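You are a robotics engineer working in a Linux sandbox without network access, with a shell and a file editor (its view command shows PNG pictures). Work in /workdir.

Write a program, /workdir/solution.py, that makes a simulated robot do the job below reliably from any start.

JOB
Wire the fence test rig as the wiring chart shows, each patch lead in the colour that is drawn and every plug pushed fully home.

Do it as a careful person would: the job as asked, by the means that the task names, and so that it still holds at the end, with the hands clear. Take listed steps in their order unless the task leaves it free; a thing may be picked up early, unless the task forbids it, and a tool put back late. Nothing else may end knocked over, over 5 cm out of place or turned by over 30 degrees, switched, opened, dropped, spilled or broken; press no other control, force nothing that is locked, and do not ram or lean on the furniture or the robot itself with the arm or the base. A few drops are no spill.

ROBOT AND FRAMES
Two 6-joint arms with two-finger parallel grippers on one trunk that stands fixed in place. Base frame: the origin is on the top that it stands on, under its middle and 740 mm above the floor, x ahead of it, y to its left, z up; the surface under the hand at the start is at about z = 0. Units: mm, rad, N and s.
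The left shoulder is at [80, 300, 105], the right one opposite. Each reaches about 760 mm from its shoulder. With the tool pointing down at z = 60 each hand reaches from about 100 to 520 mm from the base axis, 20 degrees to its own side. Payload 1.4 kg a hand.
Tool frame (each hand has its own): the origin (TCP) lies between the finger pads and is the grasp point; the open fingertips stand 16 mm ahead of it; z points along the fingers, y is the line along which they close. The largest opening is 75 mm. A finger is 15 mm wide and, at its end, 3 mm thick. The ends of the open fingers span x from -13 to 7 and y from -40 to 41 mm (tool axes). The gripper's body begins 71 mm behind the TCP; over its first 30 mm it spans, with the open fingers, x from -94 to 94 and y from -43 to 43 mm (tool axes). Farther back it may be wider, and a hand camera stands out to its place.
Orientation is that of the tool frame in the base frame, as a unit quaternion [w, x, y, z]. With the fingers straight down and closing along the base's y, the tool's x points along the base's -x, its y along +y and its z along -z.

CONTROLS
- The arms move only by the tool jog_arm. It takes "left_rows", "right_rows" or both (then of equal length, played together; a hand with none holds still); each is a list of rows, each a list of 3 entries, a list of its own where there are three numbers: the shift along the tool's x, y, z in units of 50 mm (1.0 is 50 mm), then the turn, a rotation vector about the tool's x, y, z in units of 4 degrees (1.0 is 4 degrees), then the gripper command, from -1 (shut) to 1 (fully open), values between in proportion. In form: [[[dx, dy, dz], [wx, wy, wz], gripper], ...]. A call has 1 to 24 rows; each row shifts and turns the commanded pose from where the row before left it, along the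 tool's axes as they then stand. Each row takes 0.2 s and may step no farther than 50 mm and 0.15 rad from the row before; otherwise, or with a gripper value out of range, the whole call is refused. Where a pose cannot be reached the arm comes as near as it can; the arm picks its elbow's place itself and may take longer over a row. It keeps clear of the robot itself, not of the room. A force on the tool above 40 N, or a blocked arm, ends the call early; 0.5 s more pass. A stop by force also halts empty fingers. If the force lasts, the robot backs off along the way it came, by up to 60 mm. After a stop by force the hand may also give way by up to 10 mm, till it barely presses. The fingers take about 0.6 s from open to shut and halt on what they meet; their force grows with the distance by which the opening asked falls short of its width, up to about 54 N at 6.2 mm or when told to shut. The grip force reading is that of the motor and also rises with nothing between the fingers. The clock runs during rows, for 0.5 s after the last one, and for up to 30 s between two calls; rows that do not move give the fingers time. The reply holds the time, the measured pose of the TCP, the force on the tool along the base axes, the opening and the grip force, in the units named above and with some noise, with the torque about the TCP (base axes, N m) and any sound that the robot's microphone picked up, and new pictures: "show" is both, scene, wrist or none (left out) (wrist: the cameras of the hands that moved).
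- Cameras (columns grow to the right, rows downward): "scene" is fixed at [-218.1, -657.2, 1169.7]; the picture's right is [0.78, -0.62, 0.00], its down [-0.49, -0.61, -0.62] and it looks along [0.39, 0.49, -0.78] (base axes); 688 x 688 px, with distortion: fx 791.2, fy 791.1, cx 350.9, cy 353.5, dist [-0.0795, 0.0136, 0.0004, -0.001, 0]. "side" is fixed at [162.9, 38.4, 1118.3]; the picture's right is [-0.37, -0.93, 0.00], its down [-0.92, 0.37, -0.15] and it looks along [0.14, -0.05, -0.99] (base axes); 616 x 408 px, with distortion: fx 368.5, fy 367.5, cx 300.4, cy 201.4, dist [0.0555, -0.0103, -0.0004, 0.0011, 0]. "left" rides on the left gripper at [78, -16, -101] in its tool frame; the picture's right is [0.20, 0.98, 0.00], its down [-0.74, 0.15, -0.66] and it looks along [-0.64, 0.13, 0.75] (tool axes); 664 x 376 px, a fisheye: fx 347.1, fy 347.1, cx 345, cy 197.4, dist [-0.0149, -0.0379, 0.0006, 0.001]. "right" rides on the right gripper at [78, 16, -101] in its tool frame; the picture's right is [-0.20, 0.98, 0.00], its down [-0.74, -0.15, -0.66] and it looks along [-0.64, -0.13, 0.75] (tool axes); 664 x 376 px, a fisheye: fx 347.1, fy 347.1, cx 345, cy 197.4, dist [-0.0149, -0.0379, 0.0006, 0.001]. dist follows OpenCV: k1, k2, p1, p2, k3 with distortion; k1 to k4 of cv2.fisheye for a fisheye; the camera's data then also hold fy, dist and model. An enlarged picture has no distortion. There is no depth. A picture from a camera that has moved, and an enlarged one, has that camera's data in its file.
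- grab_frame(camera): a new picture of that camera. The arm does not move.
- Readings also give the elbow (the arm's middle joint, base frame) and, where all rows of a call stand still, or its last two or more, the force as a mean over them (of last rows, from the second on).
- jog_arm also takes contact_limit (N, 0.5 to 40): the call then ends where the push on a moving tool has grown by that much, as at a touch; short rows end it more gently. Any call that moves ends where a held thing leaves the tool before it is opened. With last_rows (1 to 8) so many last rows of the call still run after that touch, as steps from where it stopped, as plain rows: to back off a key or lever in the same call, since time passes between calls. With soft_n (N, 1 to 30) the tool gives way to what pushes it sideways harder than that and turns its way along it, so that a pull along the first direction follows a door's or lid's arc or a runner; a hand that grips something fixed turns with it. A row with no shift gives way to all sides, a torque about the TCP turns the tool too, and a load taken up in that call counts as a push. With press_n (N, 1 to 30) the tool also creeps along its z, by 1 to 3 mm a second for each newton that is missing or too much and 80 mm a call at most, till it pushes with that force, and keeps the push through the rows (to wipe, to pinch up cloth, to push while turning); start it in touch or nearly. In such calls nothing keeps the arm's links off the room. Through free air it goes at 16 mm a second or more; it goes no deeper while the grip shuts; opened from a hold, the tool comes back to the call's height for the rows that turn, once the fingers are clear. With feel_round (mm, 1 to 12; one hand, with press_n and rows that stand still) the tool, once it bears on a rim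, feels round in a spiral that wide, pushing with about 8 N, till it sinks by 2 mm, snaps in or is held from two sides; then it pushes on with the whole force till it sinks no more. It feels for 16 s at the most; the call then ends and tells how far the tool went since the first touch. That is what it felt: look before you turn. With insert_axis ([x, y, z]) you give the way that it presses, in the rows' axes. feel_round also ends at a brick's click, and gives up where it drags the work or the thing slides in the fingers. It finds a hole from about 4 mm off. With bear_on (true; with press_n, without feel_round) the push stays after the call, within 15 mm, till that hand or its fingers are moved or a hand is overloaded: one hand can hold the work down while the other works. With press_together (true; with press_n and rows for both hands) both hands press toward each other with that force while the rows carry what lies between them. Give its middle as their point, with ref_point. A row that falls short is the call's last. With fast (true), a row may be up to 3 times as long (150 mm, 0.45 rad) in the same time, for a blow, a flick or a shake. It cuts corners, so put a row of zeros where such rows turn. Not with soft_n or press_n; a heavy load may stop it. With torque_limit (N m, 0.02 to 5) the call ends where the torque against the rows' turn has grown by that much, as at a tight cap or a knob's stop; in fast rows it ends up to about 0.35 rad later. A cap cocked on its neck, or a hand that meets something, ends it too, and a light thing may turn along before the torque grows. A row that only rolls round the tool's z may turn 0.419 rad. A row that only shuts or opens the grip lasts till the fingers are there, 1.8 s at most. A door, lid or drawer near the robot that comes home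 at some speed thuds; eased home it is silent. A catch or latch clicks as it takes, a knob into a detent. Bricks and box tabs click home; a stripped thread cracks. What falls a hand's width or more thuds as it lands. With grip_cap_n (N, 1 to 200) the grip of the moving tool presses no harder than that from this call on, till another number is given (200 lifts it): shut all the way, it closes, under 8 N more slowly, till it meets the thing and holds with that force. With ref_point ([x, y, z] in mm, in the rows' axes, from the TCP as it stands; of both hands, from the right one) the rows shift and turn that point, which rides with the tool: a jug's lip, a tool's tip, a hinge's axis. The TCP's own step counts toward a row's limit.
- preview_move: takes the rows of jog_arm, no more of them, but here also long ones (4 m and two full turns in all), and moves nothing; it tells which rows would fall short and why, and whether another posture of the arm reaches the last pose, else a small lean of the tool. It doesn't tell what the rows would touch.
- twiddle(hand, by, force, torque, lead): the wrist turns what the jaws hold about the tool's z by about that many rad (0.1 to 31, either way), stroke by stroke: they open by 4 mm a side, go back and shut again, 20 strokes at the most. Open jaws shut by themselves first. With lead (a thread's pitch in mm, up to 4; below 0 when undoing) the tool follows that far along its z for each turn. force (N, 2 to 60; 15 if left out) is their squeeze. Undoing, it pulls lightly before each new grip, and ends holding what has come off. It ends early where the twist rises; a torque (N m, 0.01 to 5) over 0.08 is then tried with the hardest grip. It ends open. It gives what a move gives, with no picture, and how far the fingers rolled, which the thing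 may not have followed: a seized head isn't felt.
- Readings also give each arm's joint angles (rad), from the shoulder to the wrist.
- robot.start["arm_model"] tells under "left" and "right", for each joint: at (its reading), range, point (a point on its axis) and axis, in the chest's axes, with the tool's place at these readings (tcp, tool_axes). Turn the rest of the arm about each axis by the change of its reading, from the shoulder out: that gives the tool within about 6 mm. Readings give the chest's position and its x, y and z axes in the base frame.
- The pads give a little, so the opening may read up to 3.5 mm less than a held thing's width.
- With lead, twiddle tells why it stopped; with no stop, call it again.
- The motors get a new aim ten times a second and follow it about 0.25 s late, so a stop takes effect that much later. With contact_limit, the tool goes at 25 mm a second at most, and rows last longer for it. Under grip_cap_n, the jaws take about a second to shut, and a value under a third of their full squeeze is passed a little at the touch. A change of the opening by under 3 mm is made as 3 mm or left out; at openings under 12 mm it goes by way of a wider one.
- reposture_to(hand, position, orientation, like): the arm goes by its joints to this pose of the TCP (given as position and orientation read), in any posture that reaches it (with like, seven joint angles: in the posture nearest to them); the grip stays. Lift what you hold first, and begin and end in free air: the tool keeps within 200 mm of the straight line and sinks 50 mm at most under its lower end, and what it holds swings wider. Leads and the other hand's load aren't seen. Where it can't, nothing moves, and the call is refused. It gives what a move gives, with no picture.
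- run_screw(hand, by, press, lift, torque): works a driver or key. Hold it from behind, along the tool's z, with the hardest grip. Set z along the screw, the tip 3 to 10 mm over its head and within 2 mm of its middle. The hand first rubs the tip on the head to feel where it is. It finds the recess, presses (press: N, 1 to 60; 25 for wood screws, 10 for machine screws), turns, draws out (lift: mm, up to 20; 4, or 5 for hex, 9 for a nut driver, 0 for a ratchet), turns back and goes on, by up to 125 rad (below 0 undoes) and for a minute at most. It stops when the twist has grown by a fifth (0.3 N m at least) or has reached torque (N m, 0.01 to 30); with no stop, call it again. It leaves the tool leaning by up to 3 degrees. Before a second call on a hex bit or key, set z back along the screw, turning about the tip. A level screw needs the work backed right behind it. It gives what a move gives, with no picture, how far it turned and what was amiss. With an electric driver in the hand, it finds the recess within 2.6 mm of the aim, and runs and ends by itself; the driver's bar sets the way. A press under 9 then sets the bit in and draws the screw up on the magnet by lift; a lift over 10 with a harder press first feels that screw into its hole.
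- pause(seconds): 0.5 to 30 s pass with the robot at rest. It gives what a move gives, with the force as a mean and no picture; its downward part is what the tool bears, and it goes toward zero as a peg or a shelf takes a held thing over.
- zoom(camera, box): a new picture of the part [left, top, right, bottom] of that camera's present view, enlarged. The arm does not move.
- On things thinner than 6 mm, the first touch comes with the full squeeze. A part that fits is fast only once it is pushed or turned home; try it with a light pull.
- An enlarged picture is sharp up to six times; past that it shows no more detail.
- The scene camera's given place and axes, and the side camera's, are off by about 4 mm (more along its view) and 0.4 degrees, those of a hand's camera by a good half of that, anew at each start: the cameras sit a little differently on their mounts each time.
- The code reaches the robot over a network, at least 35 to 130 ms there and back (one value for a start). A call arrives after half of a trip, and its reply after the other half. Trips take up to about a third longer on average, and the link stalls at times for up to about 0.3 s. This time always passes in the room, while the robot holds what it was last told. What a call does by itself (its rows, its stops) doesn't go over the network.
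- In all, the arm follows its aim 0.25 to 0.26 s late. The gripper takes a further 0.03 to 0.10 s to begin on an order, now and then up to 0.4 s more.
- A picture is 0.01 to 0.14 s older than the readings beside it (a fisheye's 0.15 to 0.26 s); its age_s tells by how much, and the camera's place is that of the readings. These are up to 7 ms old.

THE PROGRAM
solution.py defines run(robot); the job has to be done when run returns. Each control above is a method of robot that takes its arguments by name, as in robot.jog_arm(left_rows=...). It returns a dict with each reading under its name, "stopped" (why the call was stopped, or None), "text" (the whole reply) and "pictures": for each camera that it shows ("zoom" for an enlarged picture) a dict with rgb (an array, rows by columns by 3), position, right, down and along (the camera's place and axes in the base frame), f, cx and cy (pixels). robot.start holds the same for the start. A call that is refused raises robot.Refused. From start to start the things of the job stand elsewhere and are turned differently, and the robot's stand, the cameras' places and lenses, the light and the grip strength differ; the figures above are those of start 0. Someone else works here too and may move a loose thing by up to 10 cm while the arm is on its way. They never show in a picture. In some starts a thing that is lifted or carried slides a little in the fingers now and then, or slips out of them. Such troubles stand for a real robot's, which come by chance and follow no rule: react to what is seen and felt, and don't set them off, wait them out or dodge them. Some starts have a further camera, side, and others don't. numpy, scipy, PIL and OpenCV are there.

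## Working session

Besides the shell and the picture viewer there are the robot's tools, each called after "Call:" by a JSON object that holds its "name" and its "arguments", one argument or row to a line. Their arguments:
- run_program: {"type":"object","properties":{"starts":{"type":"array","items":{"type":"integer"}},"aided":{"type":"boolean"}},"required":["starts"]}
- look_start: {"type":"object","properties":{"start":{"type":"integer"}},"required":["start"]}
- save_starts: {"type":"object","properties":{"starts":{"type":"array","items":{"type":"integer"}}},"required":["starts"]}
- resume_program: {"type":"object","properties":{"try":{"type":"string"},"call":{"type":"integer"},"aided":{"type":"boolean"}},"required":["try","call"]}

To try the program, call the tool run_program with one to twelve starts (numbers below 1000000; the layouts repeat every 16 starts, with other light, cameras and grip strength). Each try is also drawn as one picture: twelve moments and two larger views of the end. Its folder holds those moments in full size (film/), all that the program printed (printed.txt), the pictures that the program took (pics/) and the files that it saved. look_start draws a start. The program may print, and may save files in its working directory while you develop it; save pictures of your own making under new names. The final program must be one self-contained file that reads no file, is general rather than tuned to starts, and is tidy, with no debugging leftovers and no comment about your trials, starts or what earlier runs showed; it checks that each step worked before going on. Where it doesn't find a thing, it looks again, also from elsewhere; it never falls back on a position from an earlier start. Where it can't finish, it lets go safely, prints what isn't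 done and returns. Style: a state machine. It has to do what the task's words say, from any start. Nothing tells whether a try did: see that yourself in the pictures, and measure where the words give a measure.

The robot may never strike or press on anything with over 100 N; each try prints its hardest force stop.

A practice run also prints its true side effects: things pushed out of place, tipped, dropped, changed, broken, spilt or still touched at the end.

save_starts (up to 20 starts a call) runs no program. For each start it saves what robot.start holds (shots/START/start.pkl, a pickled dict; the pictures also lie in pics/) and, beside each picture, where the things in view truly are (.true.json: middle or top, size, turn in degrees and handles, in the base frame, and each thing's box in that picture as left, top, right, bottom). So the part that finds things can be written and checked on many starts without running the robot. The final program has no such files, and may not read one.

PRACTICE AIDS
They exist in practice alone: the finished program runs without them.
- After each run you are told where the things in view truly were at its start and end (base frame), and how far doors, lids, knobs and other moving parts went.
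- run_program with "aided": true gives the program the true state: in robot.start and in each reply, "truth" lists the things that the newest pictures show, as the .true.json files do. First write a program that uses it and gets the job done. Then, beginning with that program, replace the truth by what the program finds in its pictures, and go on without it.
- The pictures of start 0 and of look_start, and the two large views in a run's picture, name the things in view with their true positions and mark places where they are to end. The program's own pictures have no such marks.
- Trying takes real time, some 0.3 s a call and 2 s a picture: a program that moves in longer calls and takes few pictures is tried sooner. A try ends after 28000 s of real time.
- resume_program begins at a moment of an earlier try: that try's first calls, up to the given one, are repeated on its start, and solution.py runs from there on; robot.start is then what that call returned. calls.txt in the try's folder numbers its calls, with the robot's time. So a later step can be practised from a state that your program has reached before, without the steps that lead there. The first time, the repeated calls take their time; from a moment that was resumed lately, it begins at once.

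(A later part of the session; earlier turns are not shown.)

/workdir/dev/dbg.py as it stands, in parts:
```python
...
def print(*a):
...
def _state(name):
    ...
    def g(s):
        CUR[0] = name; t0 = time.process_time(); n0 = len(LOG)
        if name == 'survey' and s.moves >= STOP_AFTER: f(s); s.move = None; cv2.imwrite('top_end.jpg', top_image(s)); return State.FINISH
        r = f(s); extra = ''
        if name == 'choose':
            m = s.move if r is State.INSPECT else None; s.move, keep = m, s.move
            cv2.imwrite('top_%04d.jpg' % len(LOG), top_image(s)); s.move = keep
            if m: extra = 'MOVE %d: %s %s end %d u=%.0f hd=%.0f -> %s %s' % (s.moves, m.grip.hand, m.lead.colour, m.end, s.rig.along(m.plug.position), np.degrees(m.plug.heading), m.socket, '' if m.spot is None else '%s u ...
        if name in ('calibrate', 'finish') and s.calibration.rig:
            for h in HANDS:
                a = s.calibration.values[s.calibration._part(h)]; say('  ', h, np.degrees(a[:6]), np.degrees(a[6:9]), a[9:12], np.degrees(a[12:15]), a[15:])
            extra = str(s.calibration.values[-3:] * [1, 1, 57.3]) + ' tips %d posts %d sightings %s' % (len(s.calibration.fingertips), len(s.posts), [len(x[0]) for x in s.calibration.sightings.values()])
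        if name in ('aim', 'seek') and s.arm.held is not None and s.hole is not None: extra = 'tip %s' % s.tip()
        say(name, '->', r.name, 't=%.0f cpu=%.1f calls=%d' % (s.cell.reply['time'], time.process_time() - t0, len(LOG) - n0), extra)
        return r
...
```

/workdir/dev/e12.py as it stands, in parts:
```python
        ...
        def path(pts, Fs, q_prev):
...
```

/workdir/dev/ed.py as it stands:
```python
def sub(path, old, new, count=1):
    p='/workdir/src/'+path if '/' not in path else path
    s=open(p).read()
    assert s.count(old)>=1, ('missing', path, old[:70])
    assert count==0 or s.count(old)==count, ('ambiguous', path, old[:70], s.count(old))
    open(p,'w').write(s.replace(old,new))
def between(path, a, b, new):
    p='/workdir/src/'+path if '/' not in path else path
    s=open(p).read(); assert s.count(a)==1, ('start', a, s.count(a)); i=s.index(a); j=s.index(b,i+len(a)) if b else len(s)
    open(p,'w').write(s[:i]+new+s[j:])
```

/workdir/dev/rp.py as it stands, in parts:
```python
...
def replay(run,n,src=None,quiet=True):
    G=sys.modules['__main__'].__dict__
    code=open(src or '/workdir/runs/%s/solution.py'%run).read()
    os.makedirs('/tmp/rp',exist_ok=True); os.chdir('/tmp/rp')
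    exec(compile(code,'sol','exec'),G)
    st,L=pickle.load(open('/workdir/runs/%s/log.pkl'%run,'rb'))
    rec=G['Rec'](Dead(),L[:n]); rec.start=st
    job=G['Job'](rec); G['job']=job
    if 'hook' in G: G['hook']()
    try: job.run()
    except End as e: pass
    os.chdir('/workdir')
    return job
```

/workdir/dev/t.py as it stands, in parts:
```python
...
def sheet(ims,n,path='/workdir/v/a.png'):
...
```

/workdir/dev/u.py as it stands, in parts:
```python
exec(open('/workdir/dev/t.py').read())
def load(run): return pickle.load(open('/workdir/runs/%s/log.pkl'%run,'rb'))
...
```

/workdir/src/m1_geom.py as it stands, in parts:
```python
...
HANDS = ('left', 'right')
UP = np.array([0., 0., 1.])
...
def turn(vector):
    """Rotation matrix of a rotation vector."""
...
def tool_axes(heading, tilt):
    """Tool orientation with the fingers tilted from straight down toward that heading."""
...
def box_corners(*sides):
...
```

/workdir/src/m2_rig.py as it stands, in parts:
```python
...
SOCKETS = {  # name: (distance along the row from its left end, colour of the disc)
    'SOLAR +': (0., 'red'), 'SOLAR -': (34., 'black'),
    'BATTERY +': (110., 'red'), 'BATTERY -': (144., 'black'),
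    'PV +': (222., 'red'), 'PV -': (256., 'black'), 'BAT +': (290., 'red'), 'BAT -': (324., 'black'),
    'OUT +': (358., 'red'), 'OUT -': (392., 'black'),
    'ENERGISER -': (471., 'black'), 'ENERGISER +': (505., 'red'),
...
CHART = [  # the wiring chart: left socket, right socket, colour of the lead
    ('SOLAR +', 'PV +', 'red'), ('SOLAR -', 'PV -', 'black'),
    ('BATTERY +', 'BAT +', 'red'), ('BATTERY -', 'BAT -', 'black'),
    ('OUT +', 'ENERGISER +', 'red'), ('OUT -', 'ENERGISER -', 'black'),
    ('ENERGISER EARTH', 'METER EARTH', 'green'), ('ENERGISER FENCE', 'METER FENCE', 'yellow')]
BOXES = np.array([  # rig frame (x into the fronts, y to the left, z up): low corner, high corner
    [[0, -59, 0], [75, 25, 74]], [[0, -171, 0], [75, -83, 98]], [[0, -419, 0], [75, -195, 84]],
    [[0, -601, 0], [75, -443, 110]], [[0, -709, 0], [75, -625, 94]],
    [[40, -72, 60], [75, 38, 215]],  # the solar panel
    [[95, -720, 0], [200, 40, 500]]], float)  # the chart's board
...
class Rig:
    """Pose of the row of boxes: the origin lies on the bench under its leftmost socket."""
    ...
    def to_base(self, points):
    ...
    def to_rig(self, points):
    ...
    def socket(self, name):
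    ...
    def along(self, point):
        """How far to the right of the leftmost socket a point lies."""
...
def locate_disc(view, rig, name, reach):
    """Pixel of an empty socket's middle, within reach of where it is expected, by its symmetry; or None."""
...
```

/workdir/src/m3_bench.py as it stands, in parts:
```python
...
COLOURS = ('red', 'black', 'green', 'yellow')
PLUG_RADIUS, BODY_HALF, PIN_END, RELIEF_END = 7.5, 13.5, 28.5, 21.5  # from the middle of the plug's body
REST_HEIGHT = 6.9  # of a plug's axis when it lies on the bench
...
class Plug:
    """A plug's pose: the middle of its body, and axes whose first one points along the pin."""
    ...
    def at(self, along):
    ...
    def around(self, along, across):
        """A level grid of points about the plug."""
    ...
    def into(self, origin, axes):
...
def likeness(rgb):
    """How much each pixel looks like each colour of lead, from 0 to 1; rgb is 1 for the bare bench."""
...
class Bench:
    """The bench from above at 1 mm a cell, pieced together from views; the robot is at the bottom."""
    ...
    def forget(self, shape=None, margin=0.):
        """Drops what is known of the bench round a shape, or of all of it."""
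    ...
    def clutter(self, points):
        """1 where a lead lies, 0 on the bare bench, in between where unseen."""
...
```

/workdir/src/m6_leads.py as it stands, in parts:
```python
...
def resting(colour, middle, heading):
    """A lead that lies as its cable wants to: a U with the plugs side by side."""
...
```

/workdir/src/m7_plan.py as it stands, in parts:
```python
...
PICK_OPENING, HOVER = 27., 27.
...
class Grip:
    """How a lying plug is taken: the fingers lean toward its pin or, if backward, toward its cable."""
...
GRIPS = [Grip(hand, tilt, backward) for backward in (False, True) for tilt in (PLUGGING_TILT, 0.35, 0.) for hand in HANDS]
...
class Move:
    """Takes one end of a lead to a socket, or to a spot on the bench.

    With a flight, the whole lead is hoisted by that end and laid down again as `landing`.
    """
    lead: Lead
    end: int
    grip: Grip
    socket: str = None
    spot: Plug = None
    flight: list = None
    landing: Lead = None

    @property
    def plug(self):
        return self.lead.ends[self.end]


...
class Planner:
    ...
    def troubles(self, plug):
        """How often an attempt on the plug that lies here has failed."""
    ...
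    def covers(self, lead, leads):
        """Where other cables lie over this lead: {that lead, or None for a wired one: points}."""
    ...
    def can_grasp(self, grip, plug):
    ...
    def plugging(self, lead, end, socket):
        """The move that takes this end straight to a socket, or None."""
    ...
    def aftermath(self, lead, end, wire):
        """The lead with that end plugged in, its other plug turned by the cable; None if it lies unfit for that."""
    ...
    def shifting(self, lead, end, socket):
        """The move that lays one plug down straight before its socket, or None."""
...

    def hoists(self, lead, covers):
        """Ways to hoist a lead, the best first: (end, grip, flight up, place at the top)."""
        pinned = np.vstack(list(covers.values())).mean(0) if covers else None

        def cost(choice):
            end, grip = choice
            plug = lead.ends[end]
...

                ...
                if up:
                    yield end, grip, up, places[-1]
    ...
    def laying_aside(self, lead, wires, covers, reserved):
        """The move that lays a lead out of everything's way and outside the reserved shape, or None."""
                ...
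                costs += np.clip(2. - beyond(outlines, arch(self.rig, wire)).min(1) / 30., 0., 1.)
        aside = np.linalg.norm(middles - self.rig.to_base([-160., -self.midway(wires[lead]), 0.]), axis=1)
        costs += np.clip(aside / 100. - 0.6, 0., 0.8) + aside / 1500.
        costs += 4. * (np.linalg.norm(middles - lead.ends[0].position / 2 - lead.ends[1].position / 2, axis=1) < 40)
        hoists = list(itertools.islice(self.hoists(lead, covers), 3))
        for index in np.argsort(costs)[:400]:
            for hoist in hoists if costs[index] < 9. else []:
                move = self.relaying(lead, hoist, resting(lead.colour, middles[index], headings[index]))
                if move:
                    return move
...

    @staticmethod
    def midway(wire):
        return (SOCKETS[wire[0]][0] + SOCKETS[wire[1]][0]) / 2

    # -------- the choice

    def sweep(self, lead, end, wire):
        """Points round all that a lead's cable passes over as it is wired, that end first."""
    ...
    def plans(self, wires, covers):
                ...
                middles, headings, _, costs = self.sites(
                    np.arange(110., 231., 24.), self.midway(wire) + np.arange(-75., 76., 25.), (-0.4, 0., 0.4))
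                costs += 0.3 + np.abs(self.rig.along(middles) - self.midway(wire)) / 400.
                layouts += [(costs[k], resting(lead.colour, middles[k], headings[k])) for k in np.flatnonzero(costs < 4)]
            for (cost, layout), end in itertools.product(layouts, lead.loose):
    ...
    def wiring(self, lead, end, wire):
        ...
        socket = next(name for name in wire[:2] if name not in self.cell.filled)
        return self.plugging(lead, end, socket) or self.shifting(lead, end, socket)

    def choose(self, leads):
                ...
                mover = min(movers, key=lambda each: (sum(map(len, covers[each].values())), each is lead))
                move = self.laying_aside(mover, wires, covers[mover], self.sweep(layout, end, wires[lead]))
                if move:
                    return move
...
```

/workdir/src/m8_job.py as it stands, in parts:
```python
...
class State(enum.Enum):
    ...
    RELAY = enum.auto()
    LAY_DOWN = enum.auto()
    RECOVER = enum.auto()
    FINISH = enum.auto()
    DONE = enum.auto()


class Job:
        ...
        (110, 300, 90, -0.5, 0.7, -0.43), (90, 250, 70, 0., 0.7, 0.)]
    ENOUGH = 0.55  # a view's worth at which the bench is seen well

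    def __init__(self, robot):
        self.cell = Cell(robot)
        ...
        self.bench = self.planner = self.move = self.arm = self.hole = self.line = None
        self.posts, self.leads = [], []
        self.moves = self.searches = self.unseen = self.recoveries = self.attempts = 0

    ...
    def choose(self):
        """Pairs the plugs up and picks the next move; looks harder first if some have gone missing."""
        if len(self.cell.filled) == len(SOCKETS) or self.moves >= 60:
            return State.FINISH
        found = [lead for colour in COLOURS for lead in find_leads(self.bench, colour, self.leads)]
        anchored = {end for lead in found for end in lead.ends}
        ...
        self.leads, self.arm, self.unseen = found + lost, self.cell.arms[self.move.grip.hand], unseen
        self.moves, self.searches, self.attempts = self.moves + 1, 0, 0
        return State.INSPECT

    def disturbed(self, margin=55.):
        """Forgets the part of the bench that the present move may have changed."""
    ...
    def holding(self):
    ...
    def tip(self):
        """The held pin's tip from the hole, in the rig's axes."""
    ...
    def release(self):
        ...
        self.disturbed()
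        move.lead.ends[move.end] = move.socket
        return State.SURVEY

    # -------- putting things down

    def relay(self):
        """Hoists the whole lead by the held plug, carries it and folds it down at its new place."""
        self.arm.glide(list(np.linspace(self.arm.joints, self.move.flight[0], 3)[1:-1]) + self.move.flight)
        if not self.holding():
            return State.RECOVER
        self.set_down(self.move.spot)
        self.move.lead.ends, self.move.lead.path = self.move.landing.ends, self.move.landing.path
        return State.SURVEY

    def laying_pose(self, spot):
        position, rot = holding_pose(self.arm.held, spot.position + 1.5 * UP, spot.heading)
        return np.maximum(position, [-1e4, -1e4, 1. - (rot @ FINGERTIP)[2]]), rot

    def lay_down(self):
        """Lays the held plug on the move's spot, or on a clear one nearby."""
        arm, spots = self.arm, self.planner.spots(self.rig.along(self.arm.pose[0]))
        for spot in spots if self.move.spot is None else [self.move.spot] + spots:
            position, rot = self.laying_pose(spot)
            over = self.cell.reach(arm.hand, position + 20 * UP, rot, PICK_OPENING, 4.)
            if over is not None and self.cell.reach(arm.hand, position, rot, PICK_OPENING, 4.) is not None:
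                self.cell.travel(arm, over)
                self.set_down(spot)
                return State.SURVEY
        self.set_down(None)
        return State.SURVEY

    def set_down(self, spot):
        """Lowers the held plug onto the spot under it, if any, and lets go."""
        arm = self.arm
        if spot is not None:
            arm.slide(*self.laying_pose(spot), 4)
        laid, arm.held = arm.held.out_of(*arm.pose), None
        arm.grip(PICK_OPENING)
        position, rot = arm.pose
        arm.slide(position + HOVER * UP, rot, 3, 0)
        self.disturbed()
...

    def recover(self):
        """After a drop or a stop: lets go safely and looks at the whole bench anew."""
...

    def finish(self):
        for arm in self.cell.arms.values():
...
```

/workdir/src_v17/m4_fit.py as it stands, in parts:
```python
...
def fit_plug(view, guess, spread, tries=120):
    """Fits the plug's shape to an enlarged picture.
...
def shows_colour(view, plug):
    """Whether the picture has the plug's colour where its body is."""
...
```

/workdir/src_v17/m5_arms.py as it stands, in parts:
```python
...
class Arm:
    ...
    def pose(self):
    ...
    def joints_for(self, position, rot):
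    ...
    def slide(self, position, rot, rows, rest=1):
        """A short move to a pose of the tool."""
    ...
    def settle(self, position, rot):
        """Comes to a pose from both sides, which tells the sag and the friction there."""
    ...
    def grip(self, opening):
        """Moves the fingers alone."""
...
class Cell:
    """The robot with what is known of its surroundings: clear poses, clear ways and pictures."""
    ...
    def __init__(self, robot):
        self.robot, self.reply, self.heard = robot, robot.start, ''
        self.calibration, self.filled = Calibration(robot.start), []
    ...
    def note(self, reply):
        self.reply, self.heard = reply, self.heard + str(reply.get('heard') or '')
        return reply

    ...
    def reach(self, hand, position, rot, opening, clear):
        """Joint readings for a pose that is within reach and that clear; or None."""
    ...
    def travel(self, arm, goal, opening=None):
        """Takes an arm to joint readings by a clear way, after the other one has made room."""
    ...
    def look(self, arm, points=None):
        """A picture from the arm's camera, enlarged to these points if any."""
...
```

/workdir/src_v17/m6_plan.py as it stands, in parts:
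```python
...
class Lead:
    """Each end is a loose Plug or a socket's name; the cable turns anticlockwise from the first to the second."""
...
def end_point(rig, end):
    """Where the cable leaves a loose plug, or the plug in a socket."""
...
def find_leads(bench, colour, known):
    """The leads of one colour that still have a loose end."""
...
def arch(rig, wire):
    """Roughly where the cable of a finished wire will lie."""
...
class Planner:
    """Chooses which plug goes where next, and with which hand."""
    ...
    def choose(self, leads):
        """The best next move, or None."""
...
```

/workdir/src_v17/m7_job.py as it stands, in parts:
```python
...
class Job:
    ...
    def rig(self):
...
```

```bash
cd /workdir; rm -rf .git; cat > dev/ps.py <<'E'
"""planner dry run with ideal outcomes"""
exec(open('/workdir/dev/t.py').read())
TINT={'red':(1.5,.25,.25),'black':(.3,.3,.3),'green':(.3,.95,.4),'yellow':(1.7,1.4,.15)}
def setup(s):
    class R: start=pickle.load(open('/workdir/shots/%d/start.pkl'%s,'rb'))
    d=pickle.load(open('/workdir/dev/first%d.pkl'%s,'rb')); cell=Cell(R); cal=cell.calibration; cal.values[-3:]=d['values'][-3:]; cal.rig=Rig(*d['values'][-3:])
    b=Bench(cal,cell.filled); h,w=d['quality'].shape; o=(slice(160,None),slice(32,32+1344)) if h==512 else (slice(None),)*2
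    b.rgb[o]=d['rgb']; b.quality[o]=d['quality']; b.maps=likeness(b.rgb); b.sighted=[(q,Plug(c,p,a,sc)) for q,c,p,a,sc in d['sighted']]
    return cell,b,Planner(cell,b)
P=lambda p: tuple(int(round(x)) for x in Bench.cell(np.asarray(p)[:2]))
def draw(b,rig,stack):
    b.rgb[:]=1; b.quality[:]=1
    for l in stack:
        cv2.polylines(b.rgb,[np.array([P(p) for p in l.path])],False,TINT[l.colour],4)
        for k in l.loose: cv2.fillConvexPoly(b.rgb,np.array([P(p) for p in l.ends[k].around((-13,13),(-7,7))[[0,1,3,2]]]),TINT[l.colour])
    b.maps=likeness(b.rgb)
def image(b,rig,txt):
    im=np.clip(b.rgb[...,::-1]*150,0,255).astype(np.uint8).copy()
    for lo,hi in BOXES: cv2.polylines(im,[np.array([P(p) for p in rig.to_base(box_corners((lo[0],hi[0]),(lo[1],hi[1]),(0,)))[[0,1,3,2]]])],True,(255,255,255),2)
    cv2.polylines(im,[np.array([P(p) for p in rig.to_base(box_corners((-540,330),(-935,265),(0,)))[[0,1,3,2]]])],True,(0,0,0),2)
    for y in (300,-300): cv2.circle(im,P((80,y)),45,(0,0,0),2)
    cv2.putText(im,txt,(300,40),0,1.3,(255,255,255),2); return im
def dry(s,noise=0.,seed=0):
    rng=np.random.default_rng(seed)
    cell,b,pl=setup(s); rig=cell.calibration.rig
    leads=[l for c in COLOURS for l in find_leads(b,c,[])]
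    name={l:'%s%d'%(l.colour[0].upper() if l.colour!='black' else 'K',rig.along(l.ends[0].position)+25) for l in leads}
    cov={l:pl.covers(l,leads) for l in leads}
    print('start',s,'covers',{name[l]:{name.get(o):len(p) for o,p in c.items()} for l,c in cov.items() if c})
    stack=sorted(leads,key=lambda l:-sum(map(len,cov[l].values()))); out=[]; ims=[]; t0=time.process_time(); n=0
    while len(cell.filled)<16 and n<45:
        n+=1; m=pl.choose([l for l in stack if l.loose])
        if m is None: out.append('NONE'); ims.append(image(b,rig,'none')); break
        l=m.lead
        if m.socket:
            wire=next(w for w in CHART if m.socket in w)
            if len(l.loose)==2:
                l.ends=pl.aftermath(l,m.end,wire).ends; o=l.ends[1-m.end]; a,c=end_point(rig,m.socket),o.at(-21.)
                t=np.linspace(0,1,60)[:,None]; l.path=((1-t)**3*c+3*(1-t)**2*t*o.at(-150.)+3*(1-t)*t*t*(a-190*rig.axes[:,0])+t**3*a)[:,:2]
                out.append('%s>W%d'%(name[l],CHART.index(wire)+1))
            else: l.ends[m.end]=m.socket; l.path=arch(rig,wire)[:,:2]
            cell.filled.append(m.socket); pl.laid.clear()
        elif m.flight:
            mid=(m.landing.ends[0].position+m.landing.ends[1].position)/2
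            new=resting(l.colour,mid+rng.normal(size=3)*noise,m.spot.heading+rng.normal()*noise/70)
            l.ends=new.ends; l.path=np.linspace(new.path[:-1],new.path[1:],6,endpoint=False).transpose(1,0,2).reshape(-1,2); pl.laid.append(l.ends[0].position)
            out.append('[%s %s u%.0f d%.0f h%.0f]'%(name[l],m.grip.hand[0],rig.along(mid),-rig.to_rig(mid)[0],math.degrees(m.spot.heading-rig.heading)))
        else: l.ends[m.end]=Plug(l.colour,m.spot.position,m.spot.axes); out.append('(shift %s)'%name[l]); pl.laid.append(m.spot.position)
        stack.remove(l); stack.append(l); draw(b,rig,stack)
        if m.flight: ims.append(image(b,rig,'%d: %s'%(s,out[-1])))
    print('  ',n,'moves cpu %.0f:'%(time.process_time()-t0),' '.join(out)); return ims
if __name__=='__main__':
    ims=[]
    for s in sys.argv[2:]: ims+=dry(int(s),float(sys.argv[1]))
    sheet([cv2.resize(i,None,fx=0.42,fy=0.42,interpolation=cv2.INTER_AREA) for i in ims[:18]],3,'/workdir/v/a%s.jpg'%sys.argv[2])
E
(python dev/ps.py 0 0 1 2 3 > /tmp/o1 2>&1 &  python dev/ps.py 0 4 5 7 11 >/tmp/o2 2>&1; wait); cat /tmp/o1 /tmp/o2
```

```text
start 0 covers {'K384': {'R287': 21}, 'G692': {'R578': 21}}
   21 moves cpu 25: [R578 r u760 d250 h0] G692>W7 Y477>W8 [R287 r u800 d-30 h0] K384>W6 K163>W4 R84>W1 [R578 r u200 d230 h0] R578>W3 [K-78 l u145 d230 h23] K-78>W2 [R287 r u432 d230 h0] R287>W5
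start 1 covers {}
   24 moves cpu 37: [Y459 l u520 d250 h-26] K395>W6 [R590 r u820 d190 h0] G699>W7 [R280 l u-140 d210 h0] K166>W4 R79>W3 [K-25 l u145 d230 h0] K-25>W2 [R280 l u111 d230 h23] R280>W1 [Y459 l u480 d270 h0] [Y459 r u611 d110 h23] Y459>W8 [R590 r u432 d230 h0] R590>W5
start 2 covers {'K386': {'R272': 16}, 'K166': {'R89': 18}}
   23 moves cpu 43: [R592 r u820 d-110 h-0] Y495>W8 G722>W7 [R272 l u-140 d170 h-0] K386>W6 [R89 r u280 d250 h26] K166>W4 [K-31 l u145 d230 h-0] K-31>W2 [R272 l u111 d230 h-0] R272>W1 [R89 r u200 d230 h-0] R89>W3 [R592 r u432 d206 h-0] R592>W5
start 3 covers {'R299': {'K306': 23}, 'K306': {'R299': 7}, 'Y490': {'R518': 4}}
   25 moves cpu 69: [K180 l u-100 d230 h0] [K-83 l u-140 d-50 h0] R83>W1 [K306 l u380 d250 h-26] R299>W3 [K180 l u234 d230 h-23] K180>W4 [K-83 l u170 d230 h23] K-83>W2 [G680 r u760 d150 h0] [R518 r u200 d230 h0] Y490>W8 K306>W6 [R518 r u431 d230 h0] R518>W5 [G680 r u586 d230 h-23] G680>W7
start 4 covers {'K370': {'Y468': 17}}
   22 moves cpu 26: [R591 r u780 d230 h0] G683>W7 Y468>W8 K370>W6 [R265 r u340 d270 h0] K178>W4 [K-12 l u-80 d130 h0] R93>W1 [K-12 l u145 d230 h0] K-12>W2 [R265 r u200 d230 h-23] R265>W3 [R591 r u407 d230 h-23] R591>W5
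start 5 covers {}
   23 moves cpu 33: [Y489 r u760 d230 h0] K393>W6 [R297 l u260 d250 h-26] R583>W5 G665>W7 [R101 l u-140 d170 h0] K198>W4 [R297 l u200 d230 h0] R297>W3 [R101 l u111 d230 h0] R101>W1 [K-43 l u145 d230 h0] K-43>W2 [Y489 r u612 d110 h-23] Y489>W8
start 7 covers {'R597': {'Y489': 6}, 'K189': {'R87': 24}, 'Y489': {'R597': 5}}
   25 moves cpu 35: [Y489 r u820 d-70 h0] K393>W6 [R597 l u400 d130 h0] R597>W5 G702>W7 [Y489 r u612 d110 h-23] Y489>W8 [R87 l u-60 d270 h0] [R296 l u300 d250 h0] [K189 l u520 d210 h0] K81>W2 [R296 l u225 d206 h23] R296>W3 [K189 l u234 d206 h23] K189>W4 [R87 l u36 d182 h-23] R87>W1
start 11 covers {'R92': {'K181': 4}, 'R603': {'Y528': 21}, 'K-14': {'R92': 31}, 'K181': {'R92': 15}}
   23 moves cpu 51: [Y528 r u800 d-30 h0] K394>W6 [R603 r u420 d170 h0] G696>W7 Y528>W8 R603>W5 [R294 r u320 d250 h0] [R92 l u-140 d110 h0] K181>W4 [K-14 l u145 d206 h0] K-14>W2 [R92 l u111 d230 h0] R92>W1 [R294 r u200 d230 h-23] R294>W3
```

```bash
cd /workdir; python - <<'E'
exec(open('dev/ed.py').read())
p='m7_plan.py'
sub(p,"""                costs += 0.3 + np.abs(self.rig.along(middles) - self.midway(wire)) / 400.
""","""                costs += 0.3 + np.linalg.norm(middles - self.berth(wire), axis=1) / 150.
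""")
sub(p,"aside = np.linalg.norm(middles - self.rig.to_base([-160., -self.midway(wires[lead]), 0.]), axis=1)","aside = np.linalg.norm(middles - self.berth(wires[lead]), axis=1)")
sub(p,"self.midway(wire) + np.arange","self.rig.along(self.berth(wire)) + np.arange")
between(p,"    @staticmethod\n    def midway","    # -------- the choice",'''    def berth(self, wire):
        """The best place for the plugs of a lead that is to be that wire."""
        return self.rig.to_base([-145., -(SOCKETS[wire[0]][0] + SOCKETS[wire[1]][0]) / 2, 0.])

''')
sub(p,"    def hoists(self",'''    def tugging(self, lead, end):
        """The move that draws a plug that cannot be gripped away from the boxes by its cable, or None."""
        plug, path = lead.ends[end], np.zeros((0, 2)) if lead.path is None else lead.path
        path = path[::-1] if len(path) and np.linalg.norm(path[0] - end_point(self.rig, plug)[:2]) > 15 else path
        for grip, k in itertools.product(GRIPS, range(7, min(30, len(path) - 1), 2)):
            ahead = path[k - 1] - path[k + 1]
            piece = Plug(lead.colour, np.r_[path[k], REST_HEIGHT], turn(UP * math.atan2(ahead[1], ahead[0])))
            spot = Plug(lead.colour, piece.at(-25.) - 60 * self.rig.axes[:, 0], piece.axes)
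            if (self.bench.clutter(piece.around(np.arange(-14, 11, 2), (-13, -10, -7, 7, 10, 13))).max() < 0.5
                    and not self.troubles(piece) and self.can_grasp(grip, piece) and self.can_grasp(grip, spot)):
                return Move(lead, end, grip, spot=spot, piece=piece)
        return None

    def hoists(self''')
sub(p,"""    With a flight, the whole lead is hoisted by that end and laid down again as `landing`.
""","""    With a flight, the whole lead is hoisted by that end and laid down again as `landing`.
    With a piece, it is that piece of its cable that is drawn to the spot.
""")
sub(p,"""    landing: Lead = None
""","""    landing: Lead = None
    piece: Plug = None
""")
sub(p,"""        return self.plugging(lead, end, socket) or self.shifting(lead, end, socket)
""","""        if self.troubles(lead.ends[end]) > 2:
            return self.tugging(lead, end) or self.shifting(lead, end, socket)
        return self.plugging(lead, end, socket) or self.shifting(lead, end, socket) or self.tugging(lead, end)
""")
sub(p,"""                move = self.laying_aside(mover, wires, covers[mover], self.sweep(layout, end, wires[lead]))
""","""                move = self.laying_aside(mover, wires, covers[mover], self.sweep(layout, end, wires[lead]))
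""")
sub(p,"""        hoists = list(itertools.islice(self.hoists(lead, covers), 3))
        for index in np.argsort(costs)[:400]:
""","""        hoists = list(itertools.islice(self.hoists(lead, covers), 3))
        if not hoists:
            return self.tugging(lead, 0) or self.tugging(lead, 1)
        for index in np.argsort(costs)[:400]:
""")
j='m8_job.py'
sub(j,"    LAY_DOWN = enum.auto()\n","    LAY_DOWN = enum.auto()\n    TUG = enum.auto()\n    CHECK = enum.auto()\n    RESEAT = enum.auto()\n")
sub(j,"""        self.posts, self.leads = [], []
""","""        self.posts, self.leads, self.doubtful, self.checked = [], [], [], False
""")
sub(j,"""        if len(self.cell.filled) == len(SOCKETS) or self.moves >= 60:
            return State.FINISH
""","""        if self.moves >= 70 or len(self.cell.filled) == len(SOCKETS):
            return State.FINISH if self.checked or self.moves >= 70 else State.CHECK
        if self.cell.pops:
            return State.CHECK
""")
sub(j,"""        self.moves, self.searches, self.attempts = self.moves + 1, 0, 0
        return State.INSPECT
""","""        self.moves, self.searches, self.attempts, self.checked = self.moves + 1, 0, 0, False
        return State.INSPECT if self.move.piece is None else State.TUG
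""")
sub(j,"""        move.lead.ends[move.end] = move.socket
        return State.SURVEY
""","""        move.lead.ends[move.end] = move.socket
        return State.RESEAT if self.doubtful else State.CHOOSE if len(self.cell.filled) == len(SOCKETS) else State.SURVEY

    # -------- making sure that the plugs have stayed in

    def check(self):
        \"\"\"Looks at all the seated plugs from above, for any that have been pulled out or stand proud.\"\"\"
        self.cell.pops, self.checked, self.moves = 0, True, self.moves + 1
        names = list(SOCKETS)
        for group in (names[:4], names[4:8], names[8:12], names[12:]):
            middle = np.mean([self.rig.socket(name) for name in group], 0)
            arm, group = self.cell.arms[HANDS[int(middle[1] < 0)]], [name for name in group if name in self.cell.filled]
            q = self.cell.reach(arm.hand, middle - 55 * self.rig.axes[:, 0] + 95 * UP, tool_axes(self.rig.heading, 0.), 60., 8.)
            if group and q is not None:
                self.cell.travel(arm, q, 60.)
                for first in range(0, len(group), 2):
                    self.check_plugs(arm, group[first:first + 2])
        return State.RESEAT

    def check_plugs(self, arm, names):
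        homes = [Plug(SOCKETS[name][1], self.rig.socket(name) - BODY_HALF * self.rig.axes[:, 0], self.rig.axes) for name in names]
        view = self.cell.look(arm, np.vstack([home.around((-45, 30), (-18, 18)) for home in homes]))
        for name, home in zip(names, homes):
            plug = fit_plug(view, home, (5., 1.5, 0.7, 0.2, 0.04, 0.04))
            if locate_disc(view, self.rig, name, 5.) is not None:
                self.unplugged(name)
            elif plug.score < 0.5 or not shows_colour(view, plug):
                self.doubtful.append((name, home))
            elif (home.position - plug.position) @ self.rig.axes[:, 0] > 3.:
                self.doubtful.append((name, plug))

    def unplugged(self, name):
        \"\"\"Takes note that a plug has left its socket.\"\"\"
        print('The plug in %s has come out' % name)
        self.cell.filled.remove(name)
        wire = next(wire for wire in CHART if name in wire)
        fallen = Plug(wire[2], end_point(self.rig, name) * [1, 1, 0], self.rig.axes)
        self.leads = [lead for lead in self.leads if not set(lead.ends) & set(wire)]
        if set(wire) & set(self.cell.filled):
            self.leads.append(Lead(wire[2], [fallen if each == name else each for each in wire[:2]]))
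        self.bench.forget(arch(self.rig, wire), 90.)

    def reseat(self):
        \"\"\"Puts the open fingers round a doubtful plug, to look at it closely and push it home if need be.\"\"\"
        if not self.doubtful:
            return State.SURVEY if len(self.cell.filled) < len(SOCKETS) else State.CHOOSE
        name, plug = self.doubtful.pop()
        wire, self.hole = next(wire for wire in CHART if name in wire), self.rig.socket(name)
        grip = Grip(HANDS[int(self.hole[1] < 0)])
        (position, rot), arm = grip.pose(plug), self.cell.arms[grip.hand]
        self.cell.travel(arm, arm.joints_for(position + HOVER * UP, rot), 24.)
        arm.settle(position + HOVER * UP, rot)
        view = self.cell.look(arm, plug.around((-30, 0, 32), (-21, 21)))
        plug = fit_plug(view, plug, (4., 2., 1.5, 0.2, 0.06, 0.06))
        if plug.score < 0.5 and locate_disc(view, self.rig, name, 5.) is not None:
            self.unplugged(name)
        if plug.score < 0.5 or self.rig.to_rig(plug.at(BODY_HALF))[0] > -2.5:
            return State.RESEAT
        arm.slide(*grip.pose(plug), 5, 2)
        self.cell.filled.remove(name)
        self.move = Move(Lead(wire[2], list(wire[:2]), arch(self.rig, wire)[:, :2]), wire.index(name), grip, name)
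        self.arm, self.attempts, self.checked, self.cell.heard = arm, 2, False, ''
        arm.held = plug.into(*arm.pose)
        arm.grip(0.)
        self.line = self.tip()[1:]
        return State.PRESS if self.holding() else State.RELEASE
""")
between(j,"    def recover(self)","    def finish(",'''    def tug(self):
        """Pinches a cable and draws it away from the boxes."""
        move, arm = self.move, self.arm
        position, rot = move.grip.pose(move.piece, 0.)
        self.planner.setbacks.append(move.piece.position)
        self.cell.travel(arm, self.cell.reach(arm.hand, position + HOVER * UP, rot, PICK_OPENING, 0.), 17.)
        arm.settle(position + HOVER * UP, rot)
        arm.slide(position, rot, 5, 2)
        arm.grip(0.)
        if arm.width < 6.:
            position, rot = move.grip.pose(move.spot, 3.)
            arm.slide(position, rot, 8)
        arm.grip(17.)
        arm.slide(position + HOVER * UP, rot, 3, 0)
        self.disturbed(80.)
        return State.SURVEY

    # -------- when things go wrong, and the end

    def recover(self):
        """After a drop or a stop: lets go safely and looks at the whole bench anew."""
        arm = self.arm
        if arm is not None and arm.held is not None:
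            if self.holding() and self.recoveries <= self.RECOVERIES:
                self.move.spot = self.move.landing = None
                return State.LAY_DOWN
            print('Lost hold of a %s plug' % arm.held.colour)
            arm.held = None
            arm.grip(PICK_OPENING)
        if self.bench is None or self.recoveries > self.RECOVERIES:
            return State.FINISH
        self.bench.forget()
        return State.SURVEY

''')
sub(j,"    ENOUGH = 0.55  # a view's worth at which the bench is seen well\n","    ENOUGH = 0.55  # a view's worth at which the bench is seen well\n    RECOVERIES = 12  # stopped moves after which the job is given up\n")
a='m5_arms.py'
sub(a,"self.robot, self.reply, self.heard = robot, robot.start, ''","self.robot, self.reply, self.heard, self.pops = robot, robot.start, '', 0")
sub(a,"""        self.reply, self.heard = reply, self.heard + str(reply.get('heard') or '')
""","""        sound = str(reply.get('heard') or '')
        self.reply, self.heard, self.pops = reply, self.heard + sound, self.pops + ('pop' in sound)
""")
sub('/workdir/dev/dbg.py',"m = s.move if r is State.INSPECT else None","m = s.move if r in (State.INSPECT, State.TUG) else None")
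sub('/workdir/dev/dbg.py',"'RELAY' if m.flight else 'shift'","'RELAY' if m.flight else 'TUG' if m.piece else 'shift'")
E
dev/mk.sh; grep -h "heard pop" -B3 -A1 runs/017_start5/notes.txt | cut -c1-160 | head -12
(python dev/ps.py 15 0 1 2 3 > /tmp/o1 2>&1 &  python dev/ps.py 15 4 5 7 11 >/tmp/o2 2>&1; wait); cat /tmp/o1 /tmp/o2 | grep -v covers
```

```text
2207 solution.py
[468] STOP stopped in row 9 (right hand): the force on the tool passed its limit at 47 N (the readings are from after the stop); the commanded pose is now the m
[468] PRINT survey: the right arm was stopped
[468] recover -> SURVEY t=991 cpu=0.1 calls=0 
[469] heard pop
[479] STOP None ['right hand out of reach, approached as far as the arm canrow 7 (row 7: joint 4 at its end (1 is at the shoulder); short by 5.0 mm and 0.052 ra
[479] heard pop
[479] PRINT survey: the right arm was stopped
   22 moves cpu 47: [R578 r u760 d250 h0] G692>W7 Y477>W8 [R287 r u800 d-30 h0] K384>W6 K163>W4 R84>W1 [R287 r u432 d134 h0] [R287 l u200 d134 h0] R287>W3 [R578 r u432 d134 h0] R578>W5 [K-78 l u145 d134 h0] K-78>W2
   23 moves cpu 63: [Y459 l u520 d250 h-26] K395>W6 [R590 r u420 d230 h-26] G699>W7 [R280 l u-140 d210 h0] K166>W4 R79>W3 R590>W5 [Y459 l u480 d250 h0] [Y459 r u612 d134 h0] Y459>W8 [R280 l u111 d158 h23] R280>W1 [K-25 l u145 d206 h0] K-25>W2
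   23 moves cpu 57: [R592 r u820 d-110 h-0] Y495>W8 G722>W7 [R272 l u-140 d150 h-0] K386>W6 [R89 r u280 d250 h26] K166>W4 [K-31 l u145 d134 h-0] K-31>W2 [R592 r u432 d134 h-0] R592>W5 [R272 l u111 d158 h-0] R272>W1 [R89 r u200 d206 h-0] R89>W3
   26 moves cpu 65: [K180 l u-100 d230 h0] [K-83 l u-140 d-50 h0] R83>W1 [K306 l u380 d250 h-26] R299>W3 [K180 l u234 d158 h0] K180>W4 [K-83 l u145 d134 h0] K-83>W2 [G680 r u760 d150 h0] [R518 l u220 d230 h0] Y490>W8 [K306 l u432 d134 h0] K306>W6 [G680 r u611 d134 h0] G680>W7 [R518 r u432 d134 h0] R518>W5
   22 moves cpu 49: [R591 r u780 d230 h0] G683>W7 Y468>W8 K370>W6 [R265 r u340 d270 h0] K178>W4 [K-12 l u-80 d130 h0] R93>W1 [R591 r u432 d134 h0] R591>W5 [R265 r u200 d134 h0] R265>W3 [K-12 l u120 d206 h0] K-12>W2
   23 moves cpu 59: [Y489 r u780 d150 h0] K393>W6 [R297 l u260 d250 h-26] R583>W5 G665>W7 [R101 l u-140 d170 h0] K198>W4 [R101 l u111 d158 h0] R101>W1 [Y489 r u612 d134 h0] Y489>W8 [R297 l u200 d134 h0] R297>W3 [K-43 l u120 d206 h0] K-43>W2
   26 moves cpu 57: [Y489 r u820 d-70 h0] K393>W6 [R597 l u400 d130 h0] G702>W7 R597>W5 [Y489 r u612 d134 h-23] Y489>W8 [R296 l u300 d250 h0] [R87 l u-60 d270 h0] [K189 l u340 d170 h52] K81>W2 [K189 r u520 d210 h0] [R296 l u200 d134 h23] R296>W3 [K189 r u234 d134 h0] K189>W4 [R87 l u36 d182 h-23] R87>W1
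   23 moves cpu 57: [Y528 r u800 d-30 h0] K394>W6 [R603 r u420 d150 h0] G696>W7 Y528>W8 R603>W5 [R294 r u320 d250 h0] [R92 l u-140 d110 h0] K181>W4 [K-14 l u145 d134 h0] K-14>W2 [R92 l u111 d158 h0] R92>W1 [R294 r u225 d182 h23] R294>W3
```

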